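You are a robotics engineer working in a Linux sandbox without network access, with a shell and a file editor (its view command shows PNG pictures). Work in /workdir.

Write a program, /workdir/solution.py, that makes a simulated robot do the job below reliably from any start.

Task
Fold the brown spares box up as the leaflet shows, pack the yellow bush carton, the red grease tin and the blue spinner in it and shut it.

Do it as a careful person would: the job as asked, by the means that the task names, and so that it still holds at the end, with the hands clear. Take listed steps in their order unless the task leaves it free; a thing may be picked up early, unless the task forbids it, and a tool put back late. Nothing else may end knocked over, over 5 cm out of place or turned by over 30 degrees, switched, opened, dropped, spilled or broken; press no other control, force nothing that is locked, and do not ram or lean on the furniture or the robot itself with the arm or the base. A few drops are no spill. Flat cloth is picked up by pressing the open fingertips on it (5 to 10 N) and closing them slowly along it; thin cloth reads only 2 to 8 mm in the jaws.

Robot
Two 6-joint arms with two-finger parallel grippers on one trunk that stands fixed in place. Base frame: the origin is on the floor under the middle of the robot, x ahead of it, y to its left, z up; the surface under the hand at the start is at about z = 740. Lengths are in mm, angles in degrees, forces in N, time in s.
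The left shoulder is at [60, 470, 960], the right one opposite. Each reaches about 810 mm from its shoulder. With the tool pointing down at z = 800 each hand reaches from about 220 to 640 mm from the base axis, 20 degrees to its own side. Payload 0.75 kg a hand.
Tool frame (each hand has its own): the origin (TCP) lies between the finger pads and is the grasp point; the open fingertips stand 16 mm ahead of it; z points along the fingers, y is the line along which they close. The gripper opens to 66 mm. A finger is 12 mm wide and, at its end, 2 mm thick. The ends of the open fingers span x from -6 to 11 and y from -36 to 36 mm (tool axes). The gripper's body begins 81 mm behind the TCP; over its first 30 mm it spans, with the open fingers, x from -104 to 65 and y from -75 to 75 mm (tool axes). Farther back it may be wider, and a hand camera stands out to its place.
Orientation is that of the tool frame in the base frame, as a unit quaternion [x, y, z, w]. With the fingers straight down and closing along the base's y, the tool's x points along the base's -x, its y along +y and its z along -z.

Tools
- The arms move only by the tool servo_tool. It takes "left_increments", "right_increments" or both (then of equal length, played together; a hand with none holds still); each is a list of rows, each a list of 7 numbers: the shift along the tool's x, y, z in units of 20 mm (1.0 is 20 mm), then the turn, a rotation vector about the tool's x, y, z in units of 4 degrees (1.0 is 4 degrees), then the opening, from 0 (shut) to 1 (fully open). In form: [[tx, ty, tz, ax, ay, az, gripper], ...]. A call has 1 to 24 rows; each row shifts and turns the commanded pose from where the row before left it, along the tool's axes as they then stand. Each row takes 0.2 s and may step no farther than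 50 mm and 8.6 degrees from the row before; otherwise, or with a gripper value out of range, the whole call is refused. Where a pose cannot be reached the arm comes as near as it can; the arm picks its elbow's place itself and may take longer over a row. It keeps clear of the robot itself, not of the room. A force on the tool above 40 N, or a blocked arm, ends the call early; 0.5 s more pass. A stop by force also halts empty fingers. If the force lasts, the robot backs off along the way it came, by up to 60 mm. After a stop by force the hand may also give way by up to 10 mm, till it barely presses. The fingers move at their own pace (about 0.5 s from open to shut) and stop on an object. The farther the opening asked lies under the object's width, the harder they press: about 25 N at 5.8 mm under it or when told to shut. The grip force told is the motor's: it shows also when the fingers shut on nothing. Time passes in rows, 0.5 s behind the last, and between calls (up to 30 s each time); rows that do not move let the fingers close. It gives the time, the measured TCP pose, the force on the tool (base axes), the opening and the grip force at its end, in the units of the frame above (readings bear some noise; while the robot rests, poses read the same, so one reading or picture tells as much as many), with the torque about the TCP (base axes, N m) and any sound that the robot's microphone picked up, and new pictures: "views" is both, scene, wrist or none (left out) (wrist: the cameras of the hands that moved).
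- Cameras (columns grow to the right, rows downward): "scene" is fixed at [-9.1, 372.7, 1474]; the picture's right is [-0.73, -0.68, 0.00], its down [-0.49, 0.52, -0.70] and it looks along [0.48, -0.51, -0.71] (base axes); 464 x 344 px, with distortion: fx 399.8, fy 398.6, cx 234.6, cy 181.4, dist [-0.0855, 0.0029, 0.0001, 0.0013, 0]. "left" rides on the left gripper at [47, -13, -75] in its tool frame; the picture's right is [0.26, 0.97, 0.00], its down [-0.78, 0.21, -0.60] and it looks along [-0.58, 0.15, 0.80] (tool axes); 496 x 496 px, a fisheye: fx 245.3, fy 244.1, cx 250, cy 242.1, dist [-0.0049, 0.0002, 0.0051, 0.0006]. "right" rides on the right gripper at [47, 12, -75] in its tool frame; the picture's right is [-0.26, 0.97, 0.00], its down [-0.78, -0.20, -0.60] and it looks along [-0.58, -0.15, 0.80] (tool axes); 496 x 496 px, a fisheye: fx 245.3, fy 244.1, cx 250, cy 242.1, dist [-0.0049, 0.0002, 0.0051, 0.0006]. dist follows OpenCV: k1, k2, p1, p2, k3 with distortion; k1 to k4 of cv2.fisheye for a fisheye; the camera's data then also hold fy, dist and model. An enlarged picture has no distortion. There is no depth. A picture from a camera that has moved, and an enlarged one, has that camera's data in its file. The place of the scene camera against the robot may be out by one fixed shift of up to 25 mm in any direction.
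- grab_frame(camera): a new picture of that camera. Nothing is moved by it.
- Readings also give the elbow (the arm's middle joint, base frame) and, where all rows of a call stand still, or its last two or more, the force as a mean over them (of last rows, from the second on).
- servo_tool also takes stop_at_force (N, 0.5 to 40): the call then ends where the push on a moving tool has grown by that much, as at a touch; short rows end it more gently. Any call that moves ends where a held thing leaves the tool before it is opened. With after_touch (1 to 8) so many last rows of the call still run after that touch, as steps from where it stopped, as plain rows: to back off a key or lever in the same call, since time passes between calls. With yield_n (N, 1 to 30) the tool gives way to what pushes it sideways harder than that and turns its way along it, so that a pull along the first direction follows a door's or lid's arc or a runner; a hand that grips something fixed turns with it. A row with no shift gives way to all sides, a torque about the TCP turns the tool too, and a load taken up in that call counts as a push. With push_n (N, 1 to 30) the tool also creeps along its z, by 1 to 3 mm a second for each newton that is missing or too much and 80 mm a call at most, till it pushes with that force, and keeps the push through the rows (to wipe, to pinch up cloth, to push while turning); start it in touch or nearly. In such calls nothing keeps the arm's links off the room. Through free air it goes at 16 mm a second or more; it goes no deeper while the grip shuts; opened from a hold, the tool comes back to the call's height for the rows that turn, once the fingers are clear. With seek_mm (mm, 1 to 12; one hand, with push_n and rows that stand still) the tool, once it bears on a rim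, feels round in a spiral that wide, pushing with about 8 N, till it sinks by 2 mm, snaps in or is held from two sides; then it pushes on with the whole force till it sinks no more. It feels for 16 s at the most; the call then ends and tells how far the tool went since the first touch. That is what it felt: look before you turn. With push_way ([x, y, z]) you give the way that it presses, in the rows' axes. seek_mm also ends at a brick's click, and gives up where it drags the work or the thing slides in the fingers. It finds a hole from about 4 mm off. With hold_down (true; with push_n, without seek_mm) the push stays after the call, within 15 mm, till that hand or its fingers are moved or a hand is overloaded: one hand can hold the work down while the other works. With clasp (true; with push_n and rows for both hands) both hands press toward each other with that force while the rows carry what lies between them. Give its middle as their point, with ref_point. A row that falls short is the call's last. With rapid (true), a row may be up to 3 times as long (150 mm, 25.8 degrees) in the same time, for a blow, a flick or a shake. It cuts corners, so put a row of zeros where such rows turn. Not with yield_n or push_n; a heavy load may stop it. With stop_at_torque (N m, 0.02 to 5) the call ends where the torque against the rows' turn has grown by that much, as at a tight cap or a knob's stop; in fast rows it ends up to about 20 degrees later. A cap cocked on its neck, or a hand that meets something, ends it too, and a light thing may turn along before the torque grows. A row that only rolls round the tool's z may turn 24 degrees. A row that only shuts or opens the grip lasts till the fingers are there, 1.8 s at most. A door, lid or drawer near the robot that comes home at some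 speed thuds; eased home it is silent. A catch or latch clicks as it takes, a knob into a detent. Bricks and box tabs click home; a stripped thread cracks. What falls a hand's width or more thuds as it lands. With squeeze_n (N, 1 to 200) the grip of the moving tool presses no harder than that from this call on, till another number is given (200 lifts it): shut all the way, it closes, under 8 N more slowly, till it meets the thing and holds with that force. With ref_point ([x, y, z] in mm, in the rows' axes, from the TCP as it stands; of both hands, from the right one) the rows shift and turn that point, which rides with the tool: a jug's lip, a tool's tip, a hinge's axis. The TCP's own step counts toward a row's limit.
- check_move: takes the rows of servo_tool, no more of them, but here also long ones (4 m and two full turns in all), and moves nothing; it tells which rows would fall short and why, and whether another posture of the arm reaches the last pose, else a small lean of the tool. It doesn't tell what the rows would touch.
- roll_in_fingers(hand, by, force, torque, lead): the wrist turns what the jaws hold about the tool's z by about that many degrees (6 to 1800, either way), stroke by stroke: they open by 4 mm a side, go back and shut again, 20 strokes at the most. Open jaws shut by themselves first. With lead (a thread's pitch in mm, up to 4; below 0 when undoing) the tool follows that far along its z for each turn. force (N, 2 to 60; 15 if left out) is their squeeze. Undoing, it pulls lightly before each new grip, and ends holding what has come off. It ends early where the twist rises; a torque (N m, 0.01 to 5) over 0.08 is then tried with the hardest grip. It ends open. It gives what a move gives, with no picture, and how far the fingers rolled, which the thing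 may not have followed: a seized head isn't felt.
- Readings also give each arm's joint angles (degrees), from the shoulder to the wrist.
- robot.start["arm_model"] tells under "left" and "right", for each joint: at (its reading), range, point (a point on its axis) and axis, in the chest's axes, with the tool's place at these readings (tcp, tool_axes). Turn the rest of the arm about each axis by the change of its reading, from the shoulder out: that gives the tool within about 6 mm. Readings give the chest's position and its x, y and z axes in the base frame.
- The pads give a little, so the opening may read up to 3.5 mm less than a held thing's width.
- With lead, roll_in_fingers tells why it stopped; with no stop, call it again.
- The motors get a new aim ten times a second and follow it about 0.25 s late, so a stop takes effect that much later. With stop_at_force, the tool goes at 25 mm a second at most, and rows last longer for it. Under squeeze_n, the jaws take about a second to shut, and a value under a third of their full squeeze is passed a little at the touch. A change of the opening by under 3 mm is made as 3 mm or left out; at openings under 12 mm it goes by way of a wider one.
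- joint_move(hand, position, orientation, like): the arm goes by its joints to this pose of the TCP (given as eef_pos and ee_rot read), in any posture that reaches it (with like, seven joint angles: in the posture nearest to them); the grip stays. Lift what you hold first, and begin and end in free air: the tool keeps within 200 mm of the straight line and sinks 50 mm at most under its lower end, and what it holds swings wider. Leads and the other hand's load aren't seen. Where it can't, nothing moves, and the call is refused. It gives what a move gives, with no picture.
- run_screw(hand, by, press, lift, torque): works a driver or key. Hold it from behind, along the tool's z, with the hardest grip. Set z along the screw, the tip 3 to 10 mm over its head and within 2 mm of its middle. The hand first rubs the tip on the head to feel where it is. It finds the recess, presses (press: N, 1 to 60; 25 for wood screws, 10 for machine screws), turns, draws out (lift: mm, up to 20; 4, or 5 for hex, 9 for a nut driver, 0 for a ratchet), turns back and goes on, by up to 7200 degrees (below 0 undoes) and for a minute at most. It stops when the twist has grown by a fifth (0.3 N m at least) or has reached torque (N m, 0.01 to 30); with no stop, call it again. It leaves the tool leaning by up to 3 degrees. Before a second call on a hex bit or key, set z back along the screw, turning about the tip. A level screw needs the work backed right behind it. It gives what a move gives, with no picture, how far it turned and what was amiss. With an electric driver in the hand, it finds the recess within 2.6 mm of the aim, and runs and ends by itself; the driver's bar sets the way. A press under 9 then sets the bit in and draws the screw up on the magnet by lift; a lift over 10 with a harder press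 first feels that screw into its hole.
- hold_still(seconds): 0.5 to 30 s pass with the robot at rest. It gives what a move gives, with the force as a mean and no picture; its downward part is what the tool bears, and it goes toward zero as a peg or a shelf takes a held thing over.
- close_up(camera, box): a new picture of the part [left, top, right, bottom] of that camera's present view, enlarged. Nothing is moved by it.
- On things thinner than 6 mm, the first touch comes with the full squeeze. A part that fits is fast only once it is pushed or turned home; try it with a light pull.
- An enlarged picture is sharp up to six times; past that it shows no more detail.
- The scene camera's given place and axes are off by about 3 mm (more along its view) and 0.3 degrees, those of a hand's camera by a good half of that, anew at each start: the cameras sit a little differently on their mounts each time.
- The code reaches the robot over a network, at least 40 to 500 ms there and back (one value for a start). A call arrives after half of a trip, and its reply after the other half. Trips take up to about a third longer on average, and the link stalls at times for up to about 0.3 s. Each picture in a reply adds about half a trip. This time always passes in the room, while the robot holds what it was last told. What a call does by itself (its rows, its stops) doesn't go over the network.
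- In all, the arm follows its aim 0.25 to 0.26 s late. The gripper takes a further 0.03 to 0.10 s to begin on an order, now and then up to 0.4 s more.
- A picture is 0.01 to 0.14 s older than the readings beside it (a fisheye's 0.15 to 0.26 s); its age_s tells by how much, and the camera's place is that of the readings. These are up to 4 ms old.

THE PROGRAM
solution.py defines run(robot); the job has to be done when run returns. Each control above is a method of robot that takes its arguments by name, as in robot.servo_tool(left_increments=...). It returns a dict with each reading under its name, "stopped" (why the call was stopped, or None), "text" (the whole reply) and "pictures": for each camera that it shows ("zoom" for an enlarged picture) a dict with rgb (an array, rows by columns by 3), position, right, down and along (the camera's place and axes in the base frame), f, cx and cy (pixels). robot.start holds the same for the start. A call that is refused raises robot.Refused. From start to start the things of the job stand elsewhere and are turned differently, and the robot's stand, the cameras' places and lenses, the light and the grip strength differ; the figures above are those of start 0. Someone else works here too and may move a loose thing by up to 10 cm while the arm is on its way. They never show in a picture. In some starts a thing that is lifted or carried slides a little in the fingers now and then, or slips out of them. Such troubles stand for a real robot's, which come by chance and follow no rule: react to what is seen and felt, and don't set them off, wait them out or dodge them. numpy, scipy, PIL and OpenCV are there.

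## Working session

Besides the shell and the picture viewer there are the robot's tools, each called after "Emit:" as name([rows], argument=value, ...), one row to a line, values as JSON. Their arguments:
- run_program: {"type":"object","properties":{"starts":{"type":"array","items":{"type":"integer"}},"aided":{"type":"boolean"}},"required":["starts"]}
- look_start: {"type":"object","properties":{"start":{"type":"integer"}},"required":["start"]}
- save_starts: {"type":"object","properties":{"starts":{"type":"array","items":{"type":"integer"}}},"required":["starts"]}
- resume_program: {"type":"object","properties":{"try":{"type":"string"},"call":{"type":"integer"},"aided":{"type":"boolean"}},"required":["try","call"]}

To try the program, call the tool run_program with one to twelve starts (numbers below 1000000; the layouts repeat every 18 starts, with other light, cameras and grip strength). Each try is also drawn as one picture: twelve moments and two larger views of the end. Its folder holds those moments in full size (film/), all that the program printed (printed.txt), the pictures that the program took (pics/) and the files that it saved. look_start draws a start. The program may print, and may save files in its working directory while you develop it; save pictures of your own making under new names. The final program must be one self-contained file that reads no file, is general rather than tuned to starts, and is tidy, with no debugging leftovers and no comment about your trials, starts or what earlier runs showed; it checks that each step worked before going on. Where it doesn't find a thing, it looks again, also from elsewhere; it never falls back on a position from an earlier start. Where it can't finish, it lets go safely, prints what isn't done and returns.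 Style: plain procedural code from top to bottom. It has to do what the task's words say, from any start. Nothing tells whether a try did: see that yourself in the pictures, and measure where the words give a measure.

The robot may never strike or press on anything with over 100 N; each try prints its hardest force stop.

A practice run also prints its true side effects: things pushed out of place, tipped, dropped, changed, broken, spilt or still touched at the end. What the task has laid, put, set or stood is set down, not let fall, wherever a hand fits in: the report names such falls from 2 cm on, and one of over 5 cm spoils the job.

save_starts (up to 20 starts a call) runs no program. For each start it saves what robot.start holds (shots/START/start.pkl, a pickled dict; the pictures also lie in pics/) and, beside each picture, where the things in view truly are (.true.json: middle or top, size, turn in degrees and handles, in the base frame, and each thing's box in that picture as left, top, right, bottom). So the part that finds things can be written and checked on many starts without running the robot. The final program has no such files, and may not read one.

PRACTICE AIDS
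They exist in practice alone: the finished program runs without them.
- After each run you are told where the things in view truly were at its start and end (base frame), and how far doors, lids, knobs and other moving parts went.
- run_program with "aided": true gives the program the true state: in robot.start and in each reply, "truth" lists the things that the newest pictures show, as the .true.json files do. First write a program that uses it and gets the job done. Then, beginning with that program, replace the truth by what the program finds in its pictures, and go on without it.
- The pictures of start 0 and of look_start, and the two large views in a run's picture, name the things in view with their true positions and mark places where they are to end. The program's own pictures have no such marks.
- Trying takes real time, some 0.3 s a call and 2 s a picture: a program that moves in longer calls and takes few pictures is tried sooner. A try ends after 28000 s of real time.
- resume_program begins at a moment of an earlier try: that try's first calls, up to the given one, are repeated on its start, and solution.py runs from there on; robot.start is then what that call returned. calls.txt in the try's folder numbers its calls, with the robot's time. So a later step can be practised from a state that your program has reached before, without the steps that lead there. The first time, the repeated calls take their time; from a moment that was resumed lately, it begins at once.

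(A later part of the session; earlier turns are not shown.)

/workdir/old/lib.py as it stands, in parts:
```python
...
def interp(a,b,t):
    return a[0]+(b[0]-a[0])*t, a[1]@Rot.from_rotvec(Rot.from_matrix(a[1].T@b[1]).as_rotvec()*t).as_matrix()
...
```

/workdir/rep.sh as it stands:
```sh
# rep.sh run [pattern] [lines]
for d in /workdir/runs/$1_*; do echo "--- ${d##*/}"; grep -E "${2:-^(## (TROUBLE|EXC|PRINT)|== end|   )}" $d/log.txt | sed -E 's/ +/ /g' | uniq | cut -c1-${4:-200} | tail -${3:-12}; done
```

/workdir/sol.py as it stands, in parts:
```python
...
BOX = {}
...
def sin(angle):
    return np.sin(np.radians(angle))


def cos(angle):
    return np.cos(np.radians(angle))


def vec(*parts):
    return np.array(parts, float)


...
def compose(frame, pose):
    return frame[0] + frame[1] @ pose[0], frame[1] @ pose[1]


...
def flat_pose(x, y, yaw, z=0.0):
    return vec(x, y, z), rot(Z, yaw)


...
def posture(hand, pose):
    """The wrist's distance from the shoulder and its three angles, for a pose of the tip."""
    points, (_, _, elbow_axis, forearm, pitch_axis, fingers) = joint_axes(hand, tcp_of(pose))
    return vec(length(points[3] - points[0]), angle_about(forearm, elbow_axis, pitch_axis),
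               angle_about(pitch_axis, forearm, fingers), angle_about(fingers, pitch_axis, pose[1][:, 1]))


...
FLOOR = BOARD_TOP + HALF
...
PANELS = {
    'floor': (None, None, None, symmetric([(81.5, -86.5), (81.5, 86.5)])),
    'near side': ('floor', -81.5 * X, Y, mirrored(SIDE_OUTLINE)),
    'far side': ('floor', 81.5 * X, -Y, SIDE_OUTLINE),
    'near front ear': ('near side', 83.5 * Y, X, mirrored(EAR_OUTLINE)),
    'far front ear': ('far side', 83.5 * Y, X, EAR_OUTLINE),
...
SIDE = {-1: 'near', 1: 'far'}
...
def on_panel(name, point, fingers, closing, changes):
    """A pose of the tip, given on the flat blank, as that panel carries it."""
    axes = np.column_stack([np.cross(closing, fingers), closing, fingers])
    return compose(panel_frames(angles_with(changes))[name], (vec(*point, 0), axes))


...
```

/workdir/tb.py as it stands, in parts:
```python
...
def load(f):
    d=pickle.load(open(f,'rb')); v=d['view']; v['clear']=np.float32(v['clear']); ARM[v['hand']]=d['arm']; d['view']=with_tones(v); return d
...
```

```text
truly, at the end (base frame, mm): brown spares box middle [389.0, -4.0, 749.0], turned 176.0 degrees; yellow bush carton middle [364.0, 18.0, 761.0], turned -94.0 degrees; brown spares box inside top [389.0, -5.0, 751.0], turned 176.0 degrees; red grease tin middle [361.0, -38.0, 761.0], turned -39.0 degrees; blue spinner middle [415.0, -8.0, 761.0], turned -105.0 degrees; brown spares box wall top middle [394.0, 80.0, 801.0], turned to 89.7 degrees (shut 90.0, open 0.0); brown spares box right front ear middle [342.0, 83.0, 775.0], turned to 89.6 degrees (shut 90.0, open 0.0); red plug middle [543.0, 333.0, 746.0], turned 90.0 degrees; purple plug middle [543.0, 291.0, 746.0], turned 90.0 degrees; brown spares box front wall middle [395.0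, 83.0, 775.0], turned to 89.4 degrees (shut 90.0, open 0.0); brown spares box lid flap middle [394.0, 71.0, 783.0], turned to 88.2 degrees (shut 90.0, open 0.0); black work board middle [453.0, -197.0, 744.0], turned -89.0 degrees; brown spares box right lid wing middle [312.0, -2.0, 782.0], turned to 92.6 degrees (shut 90.0, open 0.0); brown spares box lid middle [388.0, -11.0, 802.0], turned to 91.3 degrees (shut 90.0, open 0.0); brown spares box right side middle [307.0, 2.0, 775.0], turned to 89.2 degrees (shut 90.0, open 0.0); brown spares box back wall middle [383.0, -91.0, 775.0], turned to 87.4 degrees (shut 90.0, open 0.0)
truly, parts that move: brown spares box right side turns from 90 (shut) to 0 (open) degrees: -0 at the start, -0 to 147.1 on the way, 89.2 at the end; brown spares box right back ear turns from 90 (shut) to 0 (open) degrees: 0 at the start, -29 to 148.9 on the way, 89.4 at the end; brown spares box back wall turns from 90 (shut) to 0 (open) degrees: -0 at the start, -1.7 to 87.4 on the way, 87.4 at the end; brown spares box right front ear turns from 90 (shut) to 0 (open) degrees: -0 at the start, -29.1 to 149.2 on the way, 89.6 at the end; brown spares box front wall turns from 90 (shut) to 0 (open) degrees: -0 at the start, -0 to 90.9 on the way, 89.4 at the end; brown spares box right lid wing turns from 90 (shut) to 0 (open) degrees: 0 at the start, -0.2 to 155.8 on the way, 92.6 at the end; brown spares box lid turns from 90 (shut) to 0 (open) degrees: 0 at the start, -0.6 to 91.3 on the way, 91.3 at the end; brown spares box wall top turns from 90 (shut) to 0 (open) degrees: 0 at the start, 0 to 97.5 on the way, 89.7 at the end
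The box is folded, packed and shut.

start 109: the program ran to its end; ended at 1874 s after 1146 calls; force stops 0; side effects: none; picture: runs/098_start109/film.png
truly, at the start (base frame, mm): brown spares box middle [444.0, -206.0, 749.0], turned 180.0 degrees; yellow bush carton middle [610.0, 48.0, 758.0], turned -142.0 degrees; brown spares box inside top [444.0, -208.0, 751.0], turned 180.0 degrees; red grease tin middle [434.0, 106.0, 758.0], turned -144.0 degrees; blue spinner middle [320.0, 90.0, 758.0], turned -81.0 degrees; brown spares box right side middle [337.0, -206.0, 749.0], turned to -0.0 degrees (shut 90.0, open 0.0); brown spares box right front ear middle [338.0, -93.0, 749.0], turned to -0.0 degrees (shut 90.0, open 0.0); brown spares box right back ear middle [337.0, -317.0, 749.0], turned to 0.0 degrees (shut 90.0, open 0.0); brown spares box front wall middle [445.0, -94.0, 749.0], turned to -0.0 degrees (shut 90.0, open 0.0); black work board middle [444.0, -253.0, 744.0], turned -90.0 degrees; brown spares box wall top middle [445.0, -65.0, 749.0], turned to -0.0 degrees (shut 90.0, open 0.0); brown spares box inner wall middle [445.0, -37.0, 749.0], turned to 0.0 degrees (shut 90.0, open 0.0); brown spares box back wall middle [444.0, -318.0, 749.0], turned to -0.0 degrees (shut 90.0, open 0.0); brown spares box left side middle [552.0, -207.0, 749.0], turned to -0.0 degrees (shut 90.0, open 0.0); brown spares box left front ear middle [552.0, -94.0, 749.0], turned to -0.0 degrees (shut 90.0, open 0.0); brown spares box right lid wing middle [346.0, -428.0, 749.0], turned to 0.0 degrees (shut 90.0, open 0.0)
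truly, at the end (base frame, mm): brown spares box middle [387.0, -5.0, 749.0], turned 178.0 degrees; yellow bush carton middle [359.0, 18.0, 761.0], turned 89.0 degrees; brown spares box inside top [387.0, -7.0, 751.0], turned 178.0 degrees; red grease tin middle [359.0, -42.0, 761.0], turned -147.0 degrees; blue spinner middle [415.0, -14.0, 761.0], turned -81.0 degrees; brown spares box wall top middle [389.0, 78.0, 801.0], turned to 84.0 degrees (shut 90.0, open 0.0); brown spares box right front ear middle [337.0, 80.0, 775.0], turned to 89.6 degrees (shut 90.0, open 0.0); white plug middle [543.0, 325.0, 746.0], turned 90.0 degrees; brown spares box front wall middle [389.0, 82.0, 775.0], turned to 89.5 degrees (shut 90.0, open 0.0); red plug middle [543.0, 283.0, 746.0], turned 90.0 degrees; brown spares box lid flap middle [389.0, 70.0, 783.0], turned to 89.0 degrees (shut 90.0, open 0.0); brown spares box inner wall middle [389.0, 75.0, 776.0], turned to 95.1 degrees (shut 90.0, open 0.0); purple plug middle [543.0, 241.0, 746.0], turned 90.0 degrees; black work board middle [443.0, -252.0, 744.0], turned -90.0 degrees; brown spares box lid middle [386.0, -12.0, 802.0], turned to 90.6 degrees (shut 90.0, open 0.0); brown spares box right lid wing middle [311.0, -6.0, 783.0], turned to 92.8 degrees (shut 90.0, open 0.0)
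truly, parts that move: brown spares box right side turns from 90 (shut) to 0 (open) degrees: -0 at the start, -0 to 145.3 on the way, 89.1 at the end; brown spares box right front ear turns from 90 (shut) to 0 (open) degrees: -0 at the start, -25.3 to 148.6 on the way, 89.6 at the end; brown spares box right back ear turns from 90 (shut) to 0 (open) degrees: 0 at the start, -25.3 to 149.3 on the way, 89.5 at the end; brown spares box front wall turns from 90 (shut) to 0 (open) degrees: -0 at the start, -0 to 90.6 on the way, 89.5 at the end; brown spares box wall top turns from 90 (shut) to 0 (open) degrees: -0 at the start, -0 to 97.4 on the way, 84 at the end; brown spares box inner wall turns from 90 (shut) to 0 (open) degrees: 0 at the start, 0 to 107.8 on the way, 95.1 at the end; brown spares box back wall turns from 90 (shut) to 0 (open) degrees: -0 at the start, -1.7 to 88 on the way, 88 at the end; brown spares box left side turns from 90 (shut) to 0 (open) degrees: -0 at the start, -0 to 144.3 on the way, 91 at the end
While bringing the blank within reach: the blank did not come to its place.
The box is folded, packed and shut.

start 110: the program ran to its end; ended at 1476 s after 895 calls; force stops 0; side effects: none; picture: runs/098_start110/film.png
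truly, at the start (base frame, mm): brown spares box middle [493.0, -263.0, 749.0], turned -180.0 degrees; yellow bush carton middle [503.0, -4.0, 758.0], turned 1.0 degrees; brown spares box inside top [493.0, -265.0, 751.0], turned -180.0 degrees; red grease tin middle [467.0, 133.0, 758.0], turned 124.0 degrees; blue spinner middle [300.0, 7.0, 758.0], turned 158.0 degrees; brown spares box right side middle [386.0, -264.0, 749.0], turned to -0.0 degrees (shut 90.0, open 0.0); brown spares box right front ear middle [385.0, -152.0, 749.0], turned to -0.0 degrees (shut 90.0, open 0.0); black work board middle [449.0, -239.0, 744.0], turned -88.0 degrees; brown spares box front wall middle [492.0, -151.0, 749.0], turned to -0.0 degrees (shut 90.0, open 0.0); brown spares box wall top middle [492.0, -122.0, 749.0], turned to -0.0 degrees (shut 90.0, open 0.0); brown spares box right back ear middle [387.0, -376.0, 749.0], turned to 0.0 degrees (shut 90.0, open 0.0); brown spares box inner wall middle [492.0, -94.0, 749.0], turned to -0.0 degrees (shut 90.0, open 0.0); brown spares box back wall middle [494.0, -376.0, 749.0], turned to -0.0 degrees (shut 90.0, open 0.0); purple plug middle [543.0, 241.0, 746.0], turned 90.0 degrees; brown spares box left side middle [600.0, -263.0, 749.0], turned to -0.0 degrees (shut 90.0, open 0.0); brown spares box left front ear middle [599.0, -150.0, 749.0], turned to -0.0 degrees (shut 90.0, open 0.0)
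truly, at the end (base frame, mm): brown spares box middle [382.0, 3.0, 749.0], turned 179.0 degrees; yellow bush carton middle [354.0, 25.0, 761.0], turned 88.0 degrees; brown spares box inside top [382.0, 1.0, 751.0], turned 179.0 degrees; red grease tin middle [358.0, -37.0, 761.0], turned 123.0 degrees; blue spinner middle [408.0, -1.0, 761.0], turned 156.0 degrees; brown spares box wall top middle [384.0, 86.0, 801.0], turned to 86.1 degrees (shut 90.0, open 0.0); brown spares box right front ear middle [331.0, 87.0, 775.0], turned to 89.6 degrees (shut 90.0, open 0.0); brown spares box front wall middle [384.0, 90.0, 775.0], turned to 89.4 degrees (shut 90.0, open 0.0); brown spares box lid flap middle [384.0, 78.0, 786.0], turned to 89.0 degrees (shut 90.0, open 0.0); white plug middle [543.0, 325.0, 746.0], turned 90.0 degrees; brown spares box inner wall middle [384.0, 83.0, 776.0], turned to 93.0 degrees (shut 90.0, open 0.0); red plug middle [543.0, 283.0, 746.0], turned 90.0 degrees; purple plug middle [543.0, 241.0, 746.0], turned 90.0 degrees; black work board middle [448.0, -238.0, 744.0], turned -88.0 degrees; brown spares box lid middle [382.0, -5.0, 804.0], turned to 90.2 degrees (shut 90.0, open 0.0); brown spares box right lid wing middle [306.0, 1.0, 784.0], turned to 93.2 degrees (shut 90.0, open 0.0)
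truly, parts that move: brown spares box right side turns from 90 (shut) to 0 (open) degrees: -0 at the start, -0 to 146.8 on the way, 89.1 at the end; brown spares box right front ear turns from 90 (shut) to 0 (open) degrees: -0 at the start, -27.9 to 148.2 on the way, 89.6 at the end; brown spares box front wall turns from 90 (shut) to 0 (open) degrees: -0 at the start, -0 to 90.7 on the way, 89.4 at the end; brown spares box wall top turns from 90 (shut) to 0 (open) degrees: -0 at the start, -0 to 97.5 on the way, 86.1 at the end; brown spares box right back ear turns from 90 (shut) to 0 (open) degrees: 0 at the start, -27.9 to 148.4 on the way, 89.4 at the end; brown spares box inner wall turns from 90 (shut) to 0 (open) degrees: -0 at the start, -0 to 106.7 on the way, 93 at the end; brown spares box back wall turns from 90 (shut) to 0 (open) degrees: -0 at the start, -1.7 to 88.5 on the way, 87.4 at the end; brown spares box left side turns from 90 (shut) to 0 (open) degrees: -0 at the start, -0 to 143.1 on the way, 91 at the end
The box is folded, packed and shut.

start 111: the program ran to its end; ended at 1370 s after 841 calls; force stops 0; side effects: none; picture: runs/098_start111/film.png
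truly, at the start (base frame, mm): brown spares box middle [456.0, -78.0, 749.0], turned 180.0 degrees; yellow bush carton middle [607.0, 166.0, 758.0], turned 176.0 degrees; brown spares box inside top [456.0, -79.0, 751.0], turned 180.0 degrees; red grease tin middle [542.0, 184.0, 758.0], turned 178.0 degrees; blue spinner middle [352.0, 223.0, 758.0], turned 139.0 degrees; brown spares box right side middle [349.0, -77.0, 749.0], turned to -0.0 degrees (shut 90.0, open 0.0); brown spares box right front ear middle [350.0, 35.0, 749.0], turned to -0.0 degrees (shut 90.0, open 0.0); brown spares box right back ear middle [349.0, -189.0, 749.0], turned to 0.0 degrees (shut 90.0, open 0.0); black work board middle [456.0, -124.0, 744.0], turned -90.0 degrees; brown spares box front wall middle [457.0, 35.0, 749.0], turned to -0.0 degrees (shut 90.0, open 0.0); brown spares box back wall middle [456.0, -190.0, 749.0], turned to -0.0 degrees (shut 90.0, open 0.0); brown spares box wall top middle [457.0, 64.0, 749.0], turned to -0.0 degrees (shut 90.0, open 0.0); brown spares box inner wall middle [457.0, 92.0, 749.0], turned to 0.0 degrees (shut 90.0, open 0.0); brown spares box left side middle [564.0, -78.0, 749.0], turned to -0.0 degrees (shut 90.0, open 0.0); brown spares box right lid wing middle [359.0, -300.0, 749.0], turned to 0.0 degrees (shut 90.0, open 0.0); brown spares box left front ear middle [564.0, 35.0, 749.0], turned to -0.0 degrees (shut 90.0, open 0.0)
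truly, at the end (base frame, mm): brown spares box middle [376.0, -5.0, 749.0], turned 177.0 degrees; yellow bush carton middle [350.0, 18.0, 761.0], turned -93.0 degrees; brown spares box inside top [376.0, -7.0, 751.0], turned 177.0 degrees; red grease tin middle [349.0, -43.0, 761.0], turned 145.0 degrees; blue spinner middle [404.0, -11.0, 761.0], turned 140.0 degrees; brown spares box wall top middle [380.0, 78.0, 801.0], turned to 81.0 degrees (shut 90.0, open 0.0); purple plug middle [543.0, 341.0, 746.0], turned 90.0 degrees; brown spares box right front ear middle [328.0, 81.0, 775.0], turned to 89.6 degrees (shut 90.0, open 0.0); red plug middle [543.0, 383.0, 746.0], turned 90.0 degrees; brown spares box front wall middle [380.0, 81.0, 775.0], turned to 89.5 degrees (shut 90.0, open 0.0); brown spares box lid flap middle [380.0, 70.0, 786.0], turned to 90.1 degrees (shut 90.0, open 0.0); brown spares box inner wall middle [380.0, 74.0, 776.0], turned to 98.1 degrees (shut 90.0, open 0.0); white plug middle [543.0, 425.0, 746.0], turned 90.0 degrees; brown spares box lid middle [376.0, -12.0, 804.0], turned to 89.4 degrees (shut 90.0, open 0.0); brown spares box right lid wing middle [300.0, -4.0, 784.0], turned to 92.1 degrees (shut 90.0, open 0.0); brown spares box back wall middle [371.0, -93.0, 775.0], turned to 88.5 degrees (shut 90.0, open 0.0)
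truly, parts that move: brown spares box right side turns from 90 (shut) to 0 (open) degrees: -0 at the start, -0 to 144 on the way, 89.1 at the end; brown spares box right front ear turns from 90 (shut) to 0 (open) degrees: -0 at the start, -21.8 to 148.7 on the way, 89.6 at the end; brown spares box right back ear turns from 90 (shut) to 0 (open) degrees: 0 at the start, -21.7 to 149.5 on the way, 89.5 at the end; brown spares box front wall turns from 90 (shut) to 0 (open) degrees: -0 at the start, -0 to 91.6 on the way, 89.5 at the end; brown spares box back wall turns from 90 (shut) to 0 (open) degrees: -0 at the start, -1.8 to 88.5 on the way, 88.5 at the end; brown spares box wall top turns from 90 (shut) to 0 (open) degrees: -0 at the start, -0 to 97.5 on the way, 81 at the end; brown spares box inner wall turns from 90 (shut) to 0 (open) degrees: 0 at the start, 0 to 108.9 on the way, 98.1 at the end; brown spares box left side turns from 90 (shut) to 0 (open) degrees: -0 at the start, -0 to 140.7 on the way, 91.2 at the end
The box is folded, packed and shut.
```

```bash
cd /workdir; for s in 100 102; do echo "-- $s"; grep -B4 -E "stopped in row" runs/098_start$s/log.txt | sed -E 's/ +/ /g; s/fold_side>//; s/\(the readings.*//' | cut -c1-120; done | head -36; export OMP_NUM_THREADS=1; python3 tc.py '098_*' -1 | cut -c1-200; python3 tc.py '098_*' 1 | cut -c1-200
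```

```text
-- 100
267 crack_side r [-102. -46. -0.] e [ 0.5 -0.3 -0.3] Fz 22 g 59.7 | box0,-0,-0 
268 crack_side r [-102. -46. 2.] e [ 0.1 -0. -0. ] Fz 22 g 59.7 | box0,-0,-0 sN=4
269 crack_side r [-101. -46. 4.] e [ 0.1 0.1 -0.2] Fz 23 g 59.4 | box0,-0,-0 sN=9
270 crack_side r [-101. -45. 6.] e [ 0.4 0.6 -0. ] Fz 24 g 59.1 | box1,-0,-0 sN=13
 >> 271 stopped in row 1 (right hand): the force on the tool passed its limit at 40 N 
--
500 roll_front l [-2. 78. 53.] e [-1.9 -0.5 -1.2] Fz 3 g 60.3 | box0,0,-0 fw=85 eFF=91 sF=88 top=83
501 roll_front l [-2. 78. 46.] e [-1.9 -1.6 -0.6] Fz 8 g 60.6 | box0,0,-0 in=14 sF=90 sN=89 top=91
502 turn_inner_wall_down l [-3. 74. 35.] e [-2.6 1.7 -1.6] Fz 8 g 33.0 | box0,0,-0 fw=88 in=29 top=98
503 turn_inner_wall_down l [-0. 74. 27.] e [-0.1 -0.4 1.4] Fz 10 g 30.3 | box0,-0,-0 in=42
 >> 504 stopped in row 2 (left hand): the held thing left the tool; the commanded pose is now the measured one
-- 102
289 crack_side r [-102. -45. 1.] e [-1.4 0.6 -0.3] Fz 22 g 62.4 | box-0,0,0 
290 crack_side r [-103. -44. 3.] e [-0.2 0.3 -0.5] Fz 26 g 62.0 | box-0,0,0 sN=4
291 crack_side r [-102. -44. 5.] e [ 0.1 0.2 -0.6] Fz 23 g 61.6 | box-0,0,0 sN=9
292 crack_side r [-102. -44. 7.] e [ 0.1 0.3 -0.7] Fz 25 g 61.6 | box-0,0,0 sN=13
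 >> 293 stopped in row 1 (right hand): the force on the tool passed its limit at 40 N 
--
325 crack_side r [-103. -43. 3.] e [-0.1 -0.3 -0.2] Fz 22 g 61.2 | box-1,-0,0 sN=7
326 crack_side r [-103. -43. 5.] e [-0.1 -0. -0.1] Fz 25 g 60.8 | box-1,-0,0 sN=12
327 crack_side r [-102. -43. 7.] e [ 0.2 0.1 -0.2] Fz 24 g 60.8 | box-1,0,0 sN=17
328 crack_side r [-102. -43. 9.] e [ 0.1 0.6 -0.3] Fz 26 g 60.0 | box-1,0,0 sN=21
 >> 329 stopped in row 1 (right hand): the force on the tool passed its limit at 40 N 
--
358 crack_side r [-103. -44. 1.] e [-0.5 0.5 -0.2] Fz 24 g 60.0 | box-0,-0,0 
359 crack_side r [-103. -44. 2.] e [ 0.2 0. -0.8] Fz 22 g 59.6 | box-0,0,0 sN=10
360 crack_side r [-102. -44. 4.] e [ 0.5 -0. -0.9] Fz 23 g 59.6 | box-0,0,0 sN=15
361 crack_side r [-102. -44. 7.] e [ 0.1 0.2 -0.8] Fz 26 g 59.2 | box-0,0,0 sN=19
 >> 362 stopped in row 1 (right hand): the force on the tool passed its limit at 40 N 
--
393 crack_side r [-102. -46. 1.] e [-0.7 0.7 -0.1] Fz 20 g 62.0 | box-1,-0,0 
394 crack_side r [-102. -46. 3.] e [-0.1 0.2 -0.3] Fz 22 g 61.6 | box-1,0,0 sN=11
395 crack_side r [-101. -45. 5.] e [ 0.4 0.5 -0.2] Fz 25 g 61.6 | box-0,0,0 sN=16
396 crack_side r [-101. -45. 7.] e [ 0.4 0.4 -0.4] Fz 24 g 61.2 | box-0,0,0 sN=20
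 >> 397 stopped in row 1 (right hand): the force on the tool passed its limit at 40 N 
start100 2.2>2.4 g60 n3 | 2.4>2.6 g61 n8
start101 2.3>2.3 g62 n8
start102 2.5>2.4 g62 n3 | 2.6>2.4 g61 n4 | 2.4>2.5 g60 n3 | 2.4>2.4 g62 n3
start103 2.2>2.4 g59 n8
start104 2.1>2.2 g60 n5 | 2.8>2.8 g59 n8
start105 2.5>2.4 g63 n8
start106 2.3>2.4 g59 n8
start107 2.5>2.5 g60 n8
start108 2.5>2.6 g62 n8
start109 2.5>2.6 g61 n8
start110 2.4>2.2 g61 n8
start111 2.4>2.5 g57 n8
start100 2.0>2.0 g61 n8
start101 1.9>2.3 g60 n6 | 2.1>2.2 g57 n8
start102 
start103 2.3>1.8 g63 n8
start104 2.2>1.8 g63 n6 | 1.9>1.9 g57 n7
start105 1.9>2.2 g60 n8
start106 2.0>2.3 g62 n8
start107 2.0>2.3 g62 n8
start108 1.8>2.1 g60 n8
start109 2.1>2.1 g61 n7
start110 2.1>2.3 g62 n8
start111 -1.0>-5.4 g64 n6
```

```bash
cd /workdir && awk '/== step 8/{f=1} f' runs/098_start103/log.txt | grep -B7 -A1 -m1 "TROUBLE" | sed -E 's/ +/ /g' | cut -c1-260; grep -h '!!' runs/098_*/log.txt | sed -E 's/ +/ /g' | awk '{k=$2" "$3; split($4,a,"="); key=k" "a[1]; n[key]++; if(!(key in lo)||a[2]<lo[key])lo[key]=a[2]; if(!(key in hi)||a[2]>hi[key])hi[key]=a[2]} END{for(k in n)print n[k],k,lo[k],hi[k]}' | sort -k2 | head -40
```

```text
623 fold_wing>settle r [-115. -287. 156.] e [-2.1 0.8 -0.1] Fz -7 g 43.8 | box1,-0,-0 
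 !! right fold_wing>settle Lmin=196
624 fold_wing>settle r [-112. -288. 156.] e [ 0.9 -0.1 0.4] Fz 0 g 43.8 | box1,-0,-0 
 !! right fold_wing Lmin=196
625 fold_wing r [-113. -234. 113.] e [-0.4 -2. -0.3] Fz 4 g 43.8 | box1,-0,-0 
 !! right fold_wing Lmin=201
 >> 626 right hand out of reach, approached as far as the arm can: row 7 (row 7: the arm can't take that pose from this posture; short by 6.0 mm and 1.0 degrees)
## TROUBLE 626 fold_wing a pose was out of reach
626 fold_wing r [-113. -199. 145.] e [ -0.4 -20.6 -15.2] Fz -3 g 19.1 | box1,-0,-0 
18 left fold_ear Lmax 580 594
22 right fold_ear hands 11 14
2 right fold_side>sweep_side plat 189 191
9 right fold_side>sweep_side>settle plat 182 194
1 right fold_tuck>settle Lmin 235 235
28 right fold_wing Lmin 184 219
2 right fold_wing roll 174 174
27 right fold_wing>settle Lmin 182 219
14 right fold_wing>travel Lmin 192 231
1 right let_go Lmax 599 599
7 right let_go Lmin 209 233
1 right rest>travel Lmax 584 584
```

```bash
cd /workdir && cat > tc4.py <<'EOF'
"""tc4.py RUNGLOB: force readings in the cracks, and the highest reading per place in the program"""
import sys,glob,pickle,collections; import numpy as np
np.set_printoptions(precision=0,suppress=True,linewidth=220); M=collections.defaultdict(list)
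for r in sorted(glob.glob('runs/'+sys.argv[1])):
    f=open(r+'/trace.pkl','rb'); T=[]
    while True:
        try: T.append(pickle.load(f))
        except EOFError: break
    G=[]; m={}
    for t in T:
        k=t['hand'][0]+' '+t['where'][-34:]; m[k]=max(m.get(k,0),np.linalg.norm(t['F']))
        if t['where'].endswith('crack_side') and t['hand']=='right':
            if G and t['n']-G[-1][-1]['n']<=1: G[-1].append(t)
            else: G.append([t])
    for k,v in m.items(): M[k].append(round(v))
    for g in G[:int(sys.argv[2])]:
        near=g[0]['read'][0][0]<400
        print(r[9:],'N' if near else 'F',' '.join(f"{np.linalg.norm(t['F']):.0f}" for t in g[:-1]),np.round(max(g,key=lambda t:np.linalg.norm(t['F']))['F']))
for k,v in sorted(M.items()):
    if max(v)>=31: print(k,sorted(v)[::-1])
EOF
python3 tc4.py '098_*' 3
```

```text
start100 N 20 22 28 31 35 [-16. -18.  24.]
start100 N 22 22 28 29 33 36 33 26 28 31 [-18. -19.  26.]
start100 F 25 23 29 30 28 30 30 30 27 25 [22. 16. 12.]
start101 N 23 24 26 31 34 37 32 27 27 30 [-18. -18.  27.]
start101 F 23 24 27 31 29 29 31 26 31 25 [21. 15. 18.]
start101 F 24 25 30 28 28 28 28 28 27 22 [20. 13. 17.]
start102 N 22 23 31 31 34 [-16. -17.  25.]
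start102 N 21 25 29 34 35 39 [-21. -21.  26.]
start102 N 22 25 29 30 38 [-19. -20.  26.]
start103 N 17 21 25 30 32 36 32 25 27 26 [-18. -18.  25.]
start103 F 26 27 32 33 29 27 30 32 30 27 26 [23. 16. 17.]
start104 N 21 18 20 25 28 31 34 37 32 16 [-19. -20.  25.]
start104 N 21 27 33 35 37 41 34 28 25 27 [-20. -21.  28.]
start104 F 23 24 31 29 29 30 30 29 21 [21. 15. 17.]
start105 N 23 20 20 31 33 35 36 37 32 29 26 31 [-19. -18.  26.]
start105 F 25 32 30 29 29 26 30 27 26 23 [18. 10. 25.]
start106 N 15 23 27 29 30 36 29 27 27 27 [-17. -17.  26.]
start106 F 29 34 32 31 31 28 30 30 29 26 [23. 18. 18.]
start107 N 19 22 28 30 33 36 31 25 27 30 [-17. -18.  26.]
start107 F 27 23 28 29 29 29 30 26 30 28 [21. 13. 17.]
start108 N 20 24 27 32 34 36 32 29 28 30 [-19. -18.  26.]
start108 F 26 28 30 29 28 29 29 28 29 27 [20. 13. 18.]
start109 N 21 23 26 33 34 35 34 29 30 32 [-18. -16.  24.]
start109 F 26 30 32 31 29 31 32 29 31 23 [21. 13. 20.]
start110 N 21 23 26 30 31 33 30 23 26 28 [-18. -15.  24.]
start110 F 27 35 23 29 30 31 27 30 29 25 [22. 16. 21.]
start111 N 17 22 25 28 32 34 31 25 25 27 [-17. -16.  24.]
start111 F 23 28 31 30 30 31 31 29 30 25 [23. 15. 15.]
l hold_by_front [32, 29, 28, 27, 27, 27, 26, 26, 25, 25, 24]
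l turn_inner_wall_down [36, 32, 29, 28, 28, 27, 26, 25, 25, 24, 20]
r fold_side>crack_side [41, 39, 37, 37, 36, 36, 36, 36, 36, 35, 35, 34]
```

```bash
cd /workdir && for s in 100 101 103 104 105 106 107 108 109 110 111; do echo -n "$s: "; awk '/== step 8/{f=1} f' runs/098_start$s/log.txt | grep -m1 "## look" | sed -E 's/ +/ /g' | cut -c1-60 | tr '\n' ' '; grep -h 'fold_wing.*Lmin' runs/098_start$s/log.txt | sed -E 's/.*Lmin=([0-9]+).*/\1/' | sort -n | head -1 | tr '\n' ' '; echo; done; grep -B3 -m1 "Lmin" runs/098_start103/log.txt | cut -c1-150; grep -A14 "== step 8" runs/098_start103/log.txt | grep -c . ; awk '/== step 2/{f=1} /== step 3/{f=0} f' runs/098_start109/log.txt | grep "## look" | sed -E 's/ +/ /g; s/err.*//; s/## look //; s/r True//' | tr '\n' ';' | cut -c1-900
```

```text
100: ## look 632 r True 96 [366.2 7.5] -0.4 err [-2.3 1.4 0.3] bk 207 
101: ## look 644 r True 100 [389.5 -8.5] -4.8 err [-0.5 -0.4 0.2] 198 
103: ## look 618 r True 98 [383.5 -1.4] -4.4 err [-1.1 0.4 -0.1]  192 
104: ## look 659 r True 98 [379. 3.9] -5.6 err [-0.5 1.6 0.2] bk= 182 
105: ## look 655 r True 99 [384.3 8.8] -1.9 err [-1.4 -0.1 0.3] t 213 
106: ## look 565 r True 97 [382.2 -2.4] -2.5 err [-1.3 -0.2 0.4]  207 
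107: ## look 613 r True 96 [379.3 -11.3] -3.4 err [-1.8 0.3 0.2]  193 
108: ## look 602 r True 97 [390.1 -0.9] -2.9 err [-0.6 -0.2 0.6]  209 
109: ## look 941 r True 97 [387.5 -1.9] -1.9 err [-1.1 0.4 -0. ]  216 
110: ## look 687 r True 97 [378.4 3. ] -2.1 err [-0.6 0.3 -0. ] t 209 
111: ## look 643 r True 99 [369.4 -5.2] -3.0 err [-2.3 1.4 0. ] t 187 
616 fold_wing>look>travel r [ -12. -252.  300.] e [-1.6 -1.7 -0. ] Fz 3 g 65.8 | box-2,1,-1 
## look 618 r True 98 [383.5  -1.4] -4.4 err [-1.1  0.4 -0.1] top=83(80) in=96(99) bk=38 wF=94
   >> anchor right [-0.2 -0.1 -0.1  0.   0.  -0.1]
   !! right fold_wing>travel Lmin=208
15
154  98 [ 449. -200.4] 0.3 ;179  36 98 [ 449.8 -145.3] 0.9 ;200  10 98 [ 394.1 -136. ] -5.6 ;216  98 [ 394.5 -130.1] -5.3 ;236  99 [ 404.8 -126.8] -2.2 ;253  99 [ 387.7 -121.2] -3.8 ;273  99 [ 399.3 -112.6] -0.8 ;289  98 [ 393.7 -104.9] -4.4 ;307  99 [ 403.1 -103.4] -0.6 ;325  98 [397.3 -96.7] -4.3 ;342  97 [385.2 -94.9] -2.1 ;360  98 [392.1 -89.4] -0.1 ;379  99 [387.8 -82.4] -3.0 ;397  98 [396.3 -77.9] -0.3 ;415  99 [392. -72.6] -3.3 ;436  99 [397.7 -71.5] -0.9 ;462  98 [393.1 -67.9] -3.1 ;483  28 98 [395.6 -4.5] -1.3 ;
```

```bash
cd /workdir && awk '/== step 2/{f=1} /== step 3/{f=0} f' runs/098_start109/log.txt | awk '$1>=158 && $1<=178 || $1>=440 && $1<=482 || /!!/' | grep -v travel | sed -E 's/ +/ /g; s/square_blank>//' | cut -c1-100 | awk 'NR%2' | head -34; cat > tp.py <<'EOF'
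"""tp.py RUN_startS pattern: postures along the trace"""
import sys,pickle,re; from sol import *
np.set_printoptions(precision=0,suppress=True,linewidth=220)
f=open('runs/'+sys.argv[1]+'/trace.pkl','rb')
while True:
    try: t=pickle.load(f)
    except EOFError: break
    if re.search(sys.argv[2],t['where']) and int(sys.argv[3])<=t['n']<=int(sys.argv[4]):
        P=lambda p:posture(t['hand'],compose(p,(TIP,np.eye(3))))
        print(t['n'],t['where'][-16:],t['read'][0],'read',P(t['read']),'cmd',P(t['cmd']),'wrist',t['cmd'][0]-WRIST*t['cmd'][1][:,2])
EOF
export OMP_NUM_THREADS=1; python3 tp.py 098_start103 fold_wing 622 627; grep -m3 "Lmin=18" runs/098_start104/log.txt -A1 | cut -c1-80 | head -4;  python3 tp.py 098_start104 fold_wing 678 694; python3 - <<'EOF'
import pickle,glob
f=sorted(glob.glob('/workdir/shots/*/start.pkl'))[0]; s=pickle.load(open(f,'rb')); print([j['range'] for j in s['arm_model']['right']['joints']] if 'joints' in s['arm_model']['right'] else s['arm_model']['right'])
EOF
```

```text
158 shove>touch_down>settle r [ -3. -360. 5.] e [-1.5 0.7 0. ] Fz 4 g 0.0 | box-0,-0,0 
160 shove>touch_down>settle r [ -1. -362. 5.] e [ 0.3 -1.5 0. ] Fz 2 g 0.0 | box-0,-0,0 
162 shove>touch_down r [ -2. -360. -1.] e [-1. 1. 1.] Fz 15 g 0.0 | box-0,-0,0 
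164 shove r [ -2. -364. 5.] e [-0.8 1.4 -1.8] Fz -8 g 0.0 | box-0,-0,0 
166 shove r [ -1. -355. -0.] e [-0.9 -3.2 -0.2] Fz 4 g 0.0 | box-0,-0,0 
168 shove r [ 1. -334. 1.] e [ 0.3 -1. 0.8] Fz -5 g 0.0 | box0,16,0 
170 shove r [ 0. -323. -0.] e [-1.9 -9.2 -0.3] Fz 2 g 0.0 | box0,27,0 
172 shove r [ 2. -295. 3.] e [-1.1 0.2 1. ] Fz -9 g 0.0 | box0,53,0 
174 shove r [ 5. -287. 2.] e [ 0.2 -11. 2.9] Fz 14 g 0.0 | box0,54,0 
176 shove r [ 5. -292. 71.] e [-0.2 1.4 -1.5] Fz -8 g 0.0 | box1,55,0 
441 shove>touch_down>settle r [ 150. -124. 9.] e [2.9 3. 4.2] Fz -6 g 0.0 | box0,0,0 
443 shove>touch_down>settle r [ 150. -127. 7.] e [2.6 0.7 2.3] Fz -6 g 0.0 | box0,0,0 
445 shove>touch_down r [ 146. -128. -1.] e [-0. 0.1 0. ] Fz 10 g 0.0 | box0,0,0 
447 shove r [ 148. -126. 1.] e [1. 0.9 1.7] Fz -2 g 0.0 | box0,0,0 
449 shove r [ 133. -120. -1.] e [0.9 1. 1.3] Fz -6 g 0.0 | box-1,1,-1 
451 shove r [ 131. -117. 70.] e [-0.3 1.5 0.7] Fz -8 g 0.0 | box-4,4,-2 
453 let_go l [-81. 399. 252.] e [0. 0. 0.] Fz 1 g 65.7 | box-4,4,-2 
456 let_go r [ 133. -118. 73.] e [ 0.7 -0.7 0.6] Fz -6 g 0.0 | box-4,4,-2 
 !! right let_go Lmax=599
465 shove>touch_down r [ -6. -361. 22.] e [-0.7 -0.4 -1.7] Fz 6 g 0.0 | box1,1,-0 
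467 shove>touch_down>settle r [ -6. -359. 4.] e [-0.5 0.9 -0.6] Fz -8 g 0.0 | box1,1,-0 
469 shove>touch_down r [ -7. -360. -1.] e [ 0. -0.1 -0.1] Fz 12 g 0.0 | box1,1,-0 
471 shove r [ -5. -362. 1.] e [ 0.4 -1.2 0.9] Fz 4 g 0.0 | box1,1,-0 
473 shove r [ -1. -344. -1.] e [-2. -3. -0.6] Fz 3 g 0.0 | box0,6,0 
475 shove r [ 5. -324. 1.] e [-1.2 -1.6 0.8] Fz 3 g 0.0 | box-0,27,1 
477 shove r [ 10. -306. -0.] e [-1.2 -2.2 0.1] Fz 3 g 0.0 | box-1,45,1 
479 shove r [ 16. -286. -1.] e [-0.8 -1.8 -0.8] Fz 1 g 0.0 | box-1,64,2 
622 fold_wing>settle [ 252. -296.  909.] read [196.  68.  54. -38.] cmd [195.  68.  54. -38.] wrist [ 238. -451. 1037.]
623 fold_wing>settle [ 251. -296.  910.] read [196.  68.  54. -38.] cmd [199.  68.  55. -39.] wrist [ 240. -452. 1042.]
624 fold_wing>settle [ 254. -298.  910.] read [198.  68.  54. -38.] cmd [200.  68.  54. -39.] wrist [ 242. -452. 1040.]
625 fold_wing [ 255. -244.  866.] read [200.  90.  43. -52.] cmd [203.  91.  43. -53.] wrist [ 245. -394.  997.]
626 fold_wing [ 259. -202.  909.] read [231.  37.  10.  25.] cmd [267. -28.  17.  96.] wrist [ 172. -264. 1087.]
   !! right fold_wing>settle Lmin=182
662 fold_wing>settle r [-112. -288.  153.] e [ 1.   0.9 -0.5] Fz 0 g 44.0 | box0
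   !! right fold_wing Lmin=184
663 fold_wing r [-113. -235.  110.] e [ 0.2 -1.8 -1.6] Fz 3 g 44.0 | box0,-1,-0 
678 fold_wing>grip [ 281. -200.  913.] read [354.  12.  53. 135.] cmd [355.  13.  53. 135.] wrist [ 286. -244. 1116.]
679 fold_wing [ 283. -224. 1008.] read [392.  10.  72. 136.] cmd [396.  11.  72. 136.] wrist [ 286. -270. 1215.]
680 wing>look>travel [ 342. -255. 1061.] read [431.  16.  78.  30.] cmd [434.  16.  78.  30.] wrist [ 339. -319. 1256.]
{'at': [53.03, 21.38, 0.0, 67.95, 0.14, 91.57, 52.58], 'range': [[-175.0, 175.0], [-104.0, 70.0], [0.0, 0.0], [2.0, 178.0], [-175.0, 175.0], [-105.0, 126.0], [-175.0, 175.0]], 'point': [[60.0, -470.0, -48.0], [60.0, -470.0, 0.0], [60.0, -470.0, 0.0], [159.1, -338.3, 257.7], [279.4, -178.6, 260.0], [339.5, -98.7, 261.2], [338.4, -99.8, 156.5]], 'axis': [[0.0, 0.0, 1.0], [-0.7989, 0.6014, 0.0], [0.0, 0.0, 0.0], [-0.7989, 0.6014, 0.0], [0.6014, 0.7989, 0.0118], [-0.7989, 0.6014, 0.0025], [-0.0113, -0.0109, -0.9999]], 'slides': [False, False, False, False, False, False, False], 'tcp': [337.4, -100.9, 61.5], 'tool_axes': [[-0.9999, -0.007, 0.0106], [-0.0071, 0.9999, -0.0108], [-0.0105, -0.0109, -0.9999]]}
```

```bash
cd /workdir && cat > tw.py <<'EOF'
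from sol import *
np.set_printoptions(precision=0,suppress=True,linewidth=220)
BOX['angles']=dict.fromkeys(PANELS,0.0); side=-1; name='near wing'
def pose(fold, back, slant):
    return on_panel(name, (side * 113, -271), vec(sin(-side * slant), cos(slant), 0), Z, {name: fold, 'back wall': back, 'lid': 0})
F=flat_pose(383.5,-1.4,-4.4,FLOOR)
P=lambda F,*a:posture('right',compose(F,pose(*a)))
for s in np.linspace(0,1,6): print('in',s.round(1),P(F,0,38+22*s,22*s))
for f in (15,30,45,60,76): print('fold',f,P(F,f,60,22))
print('pitch at fold 0; rows back, columns slant',list(range(-10,36,5)))
for b in (30,38,45,52,60,66): print(b,np.array([P(F,0,b,s)[2] for s in range(-10,36,5)]),np.array([P(F,0,b,s)[0] for s in range(-10,36,5)]))
for f in (15,30,45,60,76): print('fold',f,'back 38/45/52',[np.array([P(F,f,b,s)[2] for s in (0,11,22,33)]) for b in (38,45,52)])
EOF
OMP_NUM_THREADS=1 python3 tw.py
```

```text
in 0.0 [202.  92.  45. -53.]
in 0.2 [203.  91.  34. -43.]
in 0.4 [212.  84.  23. -29.]
in 0.6 [225.  60.  14.   1.]
in 0.8 [243.   6.  12.  59.]
in 1.0 [264. -28.  19.  95.]
fold 15 [293. -23.  28. 106.]
fold 30 [322. -18.  36. 114.]
fold 45 [351. -12.  44. 122.]
fold 60 [376.  -6.  51. 129.]
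fold 76 [399.  -0.  57. 137.]
pitch at fold 0; rows back, columns slant [-10, -5, 0, 5, 10, 15, 20, 25, 30, 35]
30 [61. 58. 57. 56. 56. 58. 61. 65. 70. 74.] [224. 205. 187. 169. 153. 138. 125. 115. 110. 109.]
38 [53. 49. 45. 41. 37. 35. 34. 35. 39. 45.] [236. 219. 202. 186. 171. 157. 146. 137. 132. 131.]
45 [48. 43. 37. 30. 24. 18. 14. 15. 21. 29.] [258. 242. 227. 213. 200. 188. 178. 171. 166. 164.]
52 [47. 40. 34. 27. 19. 11.  4.  7. 16. 25.] [287. 273. 260. 248. 236. 226. 218. 211. 206. 204.]
60 [49. 43. 37. 31. 25. 21. 19. 20. 24. 30.] [327. 315. 303. 293. 283. 274. 267. 260. 256. 252.]
66 [53. 48. 43. 38. 34. 31. 30. 30. 32. 36.] [359. 348. 338. 329. 320. 312. 305. 298. 293. 290.]
fold 15 back 38/45/52 [array([44., 31., 20., 24.]), array([36., 20.,  2., 19.]), array([34., 19., 13., 25.])]
fold 30 back 38/45/52 [array([44., 28.,  9., 12.]), array([36., 21.,  9., 21.]), array([34., 23., 22., 32.])]
fold 45 back 38/45/52 [array([44., 27., 12., 14.]), array([37., 24., 19., 28.]), array([35., 28., 31., 40.])]
fold 60 back 38/45/52 [array([44., 30., 21., 24.]), array([37., 28., 28., 36.]), array([36., 33., 38., 48.])]
fold 76 back 38/45/52 [array([44., 34., 30., 35.]), array([38., 33., 37., 45.]), array([36., 38., 46., 56.])]
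```

```bash
cd /workdir && cat > tw.py <<'EOF'
from sol import *
np.set_printoptions(precision=0,suppress=True,linewidth=220)
BOX['angles']=dict.fromkeys(PANELS,0.0)
def pose(side,fold, back, slant):
    return on_panel(SIDE[side]+' wing', (side * 113, -271), vec(sin(-side * slant), cos(slant), 0), Z, {SIDE[side]+' wing': fold, 'back wall': back, 'lid': 0})
Fs=[flat_pose(x,y,w,FLOOR) for x in(362,378,395) for y in(-15,12) for w in(-7,-3,1)]
def rep(side,path):
    J=np.array([[posture('right',compose(F,pose(side,*a))) for a in path] for F in Fs])
    return 'L',J[...,0].min().round(),J[...,0].max().round(),'pitch',np.sort(J[...,2].min(1))[[0,4,9]],J[...,2].max().round(),'twist',abs(J[...,1]).max().round(),'roll',abs(J[...,3]).max().round()
S=np.linspace(0,1,13)
print('old',*rep(-1,[(0,38+22*s,22*s) for s in S]))
for b in(60,63,66):
  for sl in(22,14):
    print(b,sl,*rep(-1,[(0,38+(b-38)*min(1,s/.6),sl*max(0,(s-.4)/.6)) for s in S]+[(f,b,sl) for f in np.linspace(0,76,11)]))
print('rest',*rep(-1,[(f,np.interp(f,[76,150],[60,55]),33) for f in np.linspace(70,159,10)]+[(159*(1-.4*s),55-11*s,33) for s in S]))
print('regrip',*rep(-1,[(f,38,33) for f in (50,70,85)]))
print('far',*rep(1,[(0,38+7*s,12*s) for s in S]+[(f,45,12) for f in np.linspace(0,76,11)]+[(f,np.interp(f,[76,150],[45,58]),33) for f in np.linspace(70,159,10)]+[(159*(1-.4*s),58-14*s,33) for s in S]))
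EOF
OMP_NUM_THREADS=1 python3 tw.py; grep -h -A1 "roll=174" runs/098_*/log.txt | cut -c1-100
```

```text
old L 164.0 282.0 pitch [ 6.  9. 12.] 53.0 twist 107.0 roll 117.0
60 22 L 164.0 417.0 pitch [16. 17. 19.] 58.0 twist 107.0 roll 146.0
60 14 L 164.0 399.0 pitch [22. 22. 22.] 53.0 twist 107.0 roll 139.0
63 22 L 164.0 434.0 pitch [21. 22. 24.] 63.0 twist 107.0 roll 147.0
63 14 L 164.0 415.0 pitch [26. 27. 27.] 56.0 twist 107.0 roll 141.0
66 22 L 164.0 453.0 pitch [25. 27. 28.] 68.0 twist 107.0 roll 149.0
66 14 L 164.0 432.0 pitch [26. 31. 31.] 60.0 twist 107.0 roll 144.0
rest L 338.0 486.0 pitch [52. 53. 54.] 87.0 twist 36.0 roll 176.0
regrip L 222.0 344.0 pitch [16. 16. 17.] 45.0 twist 35.0 roll 161.0
far L 336.0 551.0 pitch [22. 24. 26.] 85.0 twist 72.0 roll 100.0
   !! right fold_wing roll=174
675 fold_wing r [ -44. -185.  157.] e [ 0.3 -3.2 -1.4] Fz 8 g 2.2 | box0,-1,-0 tk=-28 wN=155
   !! right fold_wing roll=174
677 fold_wing r [ -72. -199.  152.] e [ 2.2 -2.4 -0.5] Fz 0 g 2.0 | box1,-1,0 lid=1 tk=1 wN=94
```

```bash
cd /workdir; ls; wc -l src/*.py; cat setrun.sh; cat build.sh; cat solution.py
```

```text
__pycache__
build.sh
dev.py
ed.py
fake.py
fr.sh
hack.py
hack_crack.py
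hack_faults.py
harness.py
last.sh
m0.png
m1.png
old
p1.py
p2.py
pics
rect.png
rep.sh
runs
setrun.sh
shots
sol.py
solution.py
solv.py
src
start0
sv.py
tb.py
tbo.py
tc.py
tc2.py
tc3.py
tc4.py
te.py
tf.py
ti.py
tile.py
tm.py
tp.py
tv1.py
tv2.py
tv3.py
tv4.py
tv5.py
tv6.py
tv7.py
tv8.out
tv8.py
tv9.py
tvs.py
tw.py
tz.py
v.png
v1.png
v2.png
variants.py
  430 src/a_motion.py
  326 src/b_vision.py
  196 src/c_look.py
  338 src/d_things.py
  506 src/e_fold.py
   66 src/f_run.py
 1862 total
sh /workdir/build.sh; printf "import os, sys; os.environ['OMP_NUM_THREADS']=os.environ['OPENBLAS_NUM_THREADS']='1'; sys.path.insert(0,'/workdir')\nimport harness\ndef run(robot): harness.main(robot,$1)\n" > /workdir/solution.py; python3 -c "import sys; sys.path.insert(0,'/workdir'); import sol"
cat /workdir/src/[a-z]_*.py > /workdir/sol.py
import os, sys; os.environ['OMP_NUM_THREADS']=os.environ['OPENBLAS_NUM_THREADS']='1'; sys.path.insert(0,'/workdir')
import harness
def run(robot): harness.main(robot,use='vision',strict=6)
```

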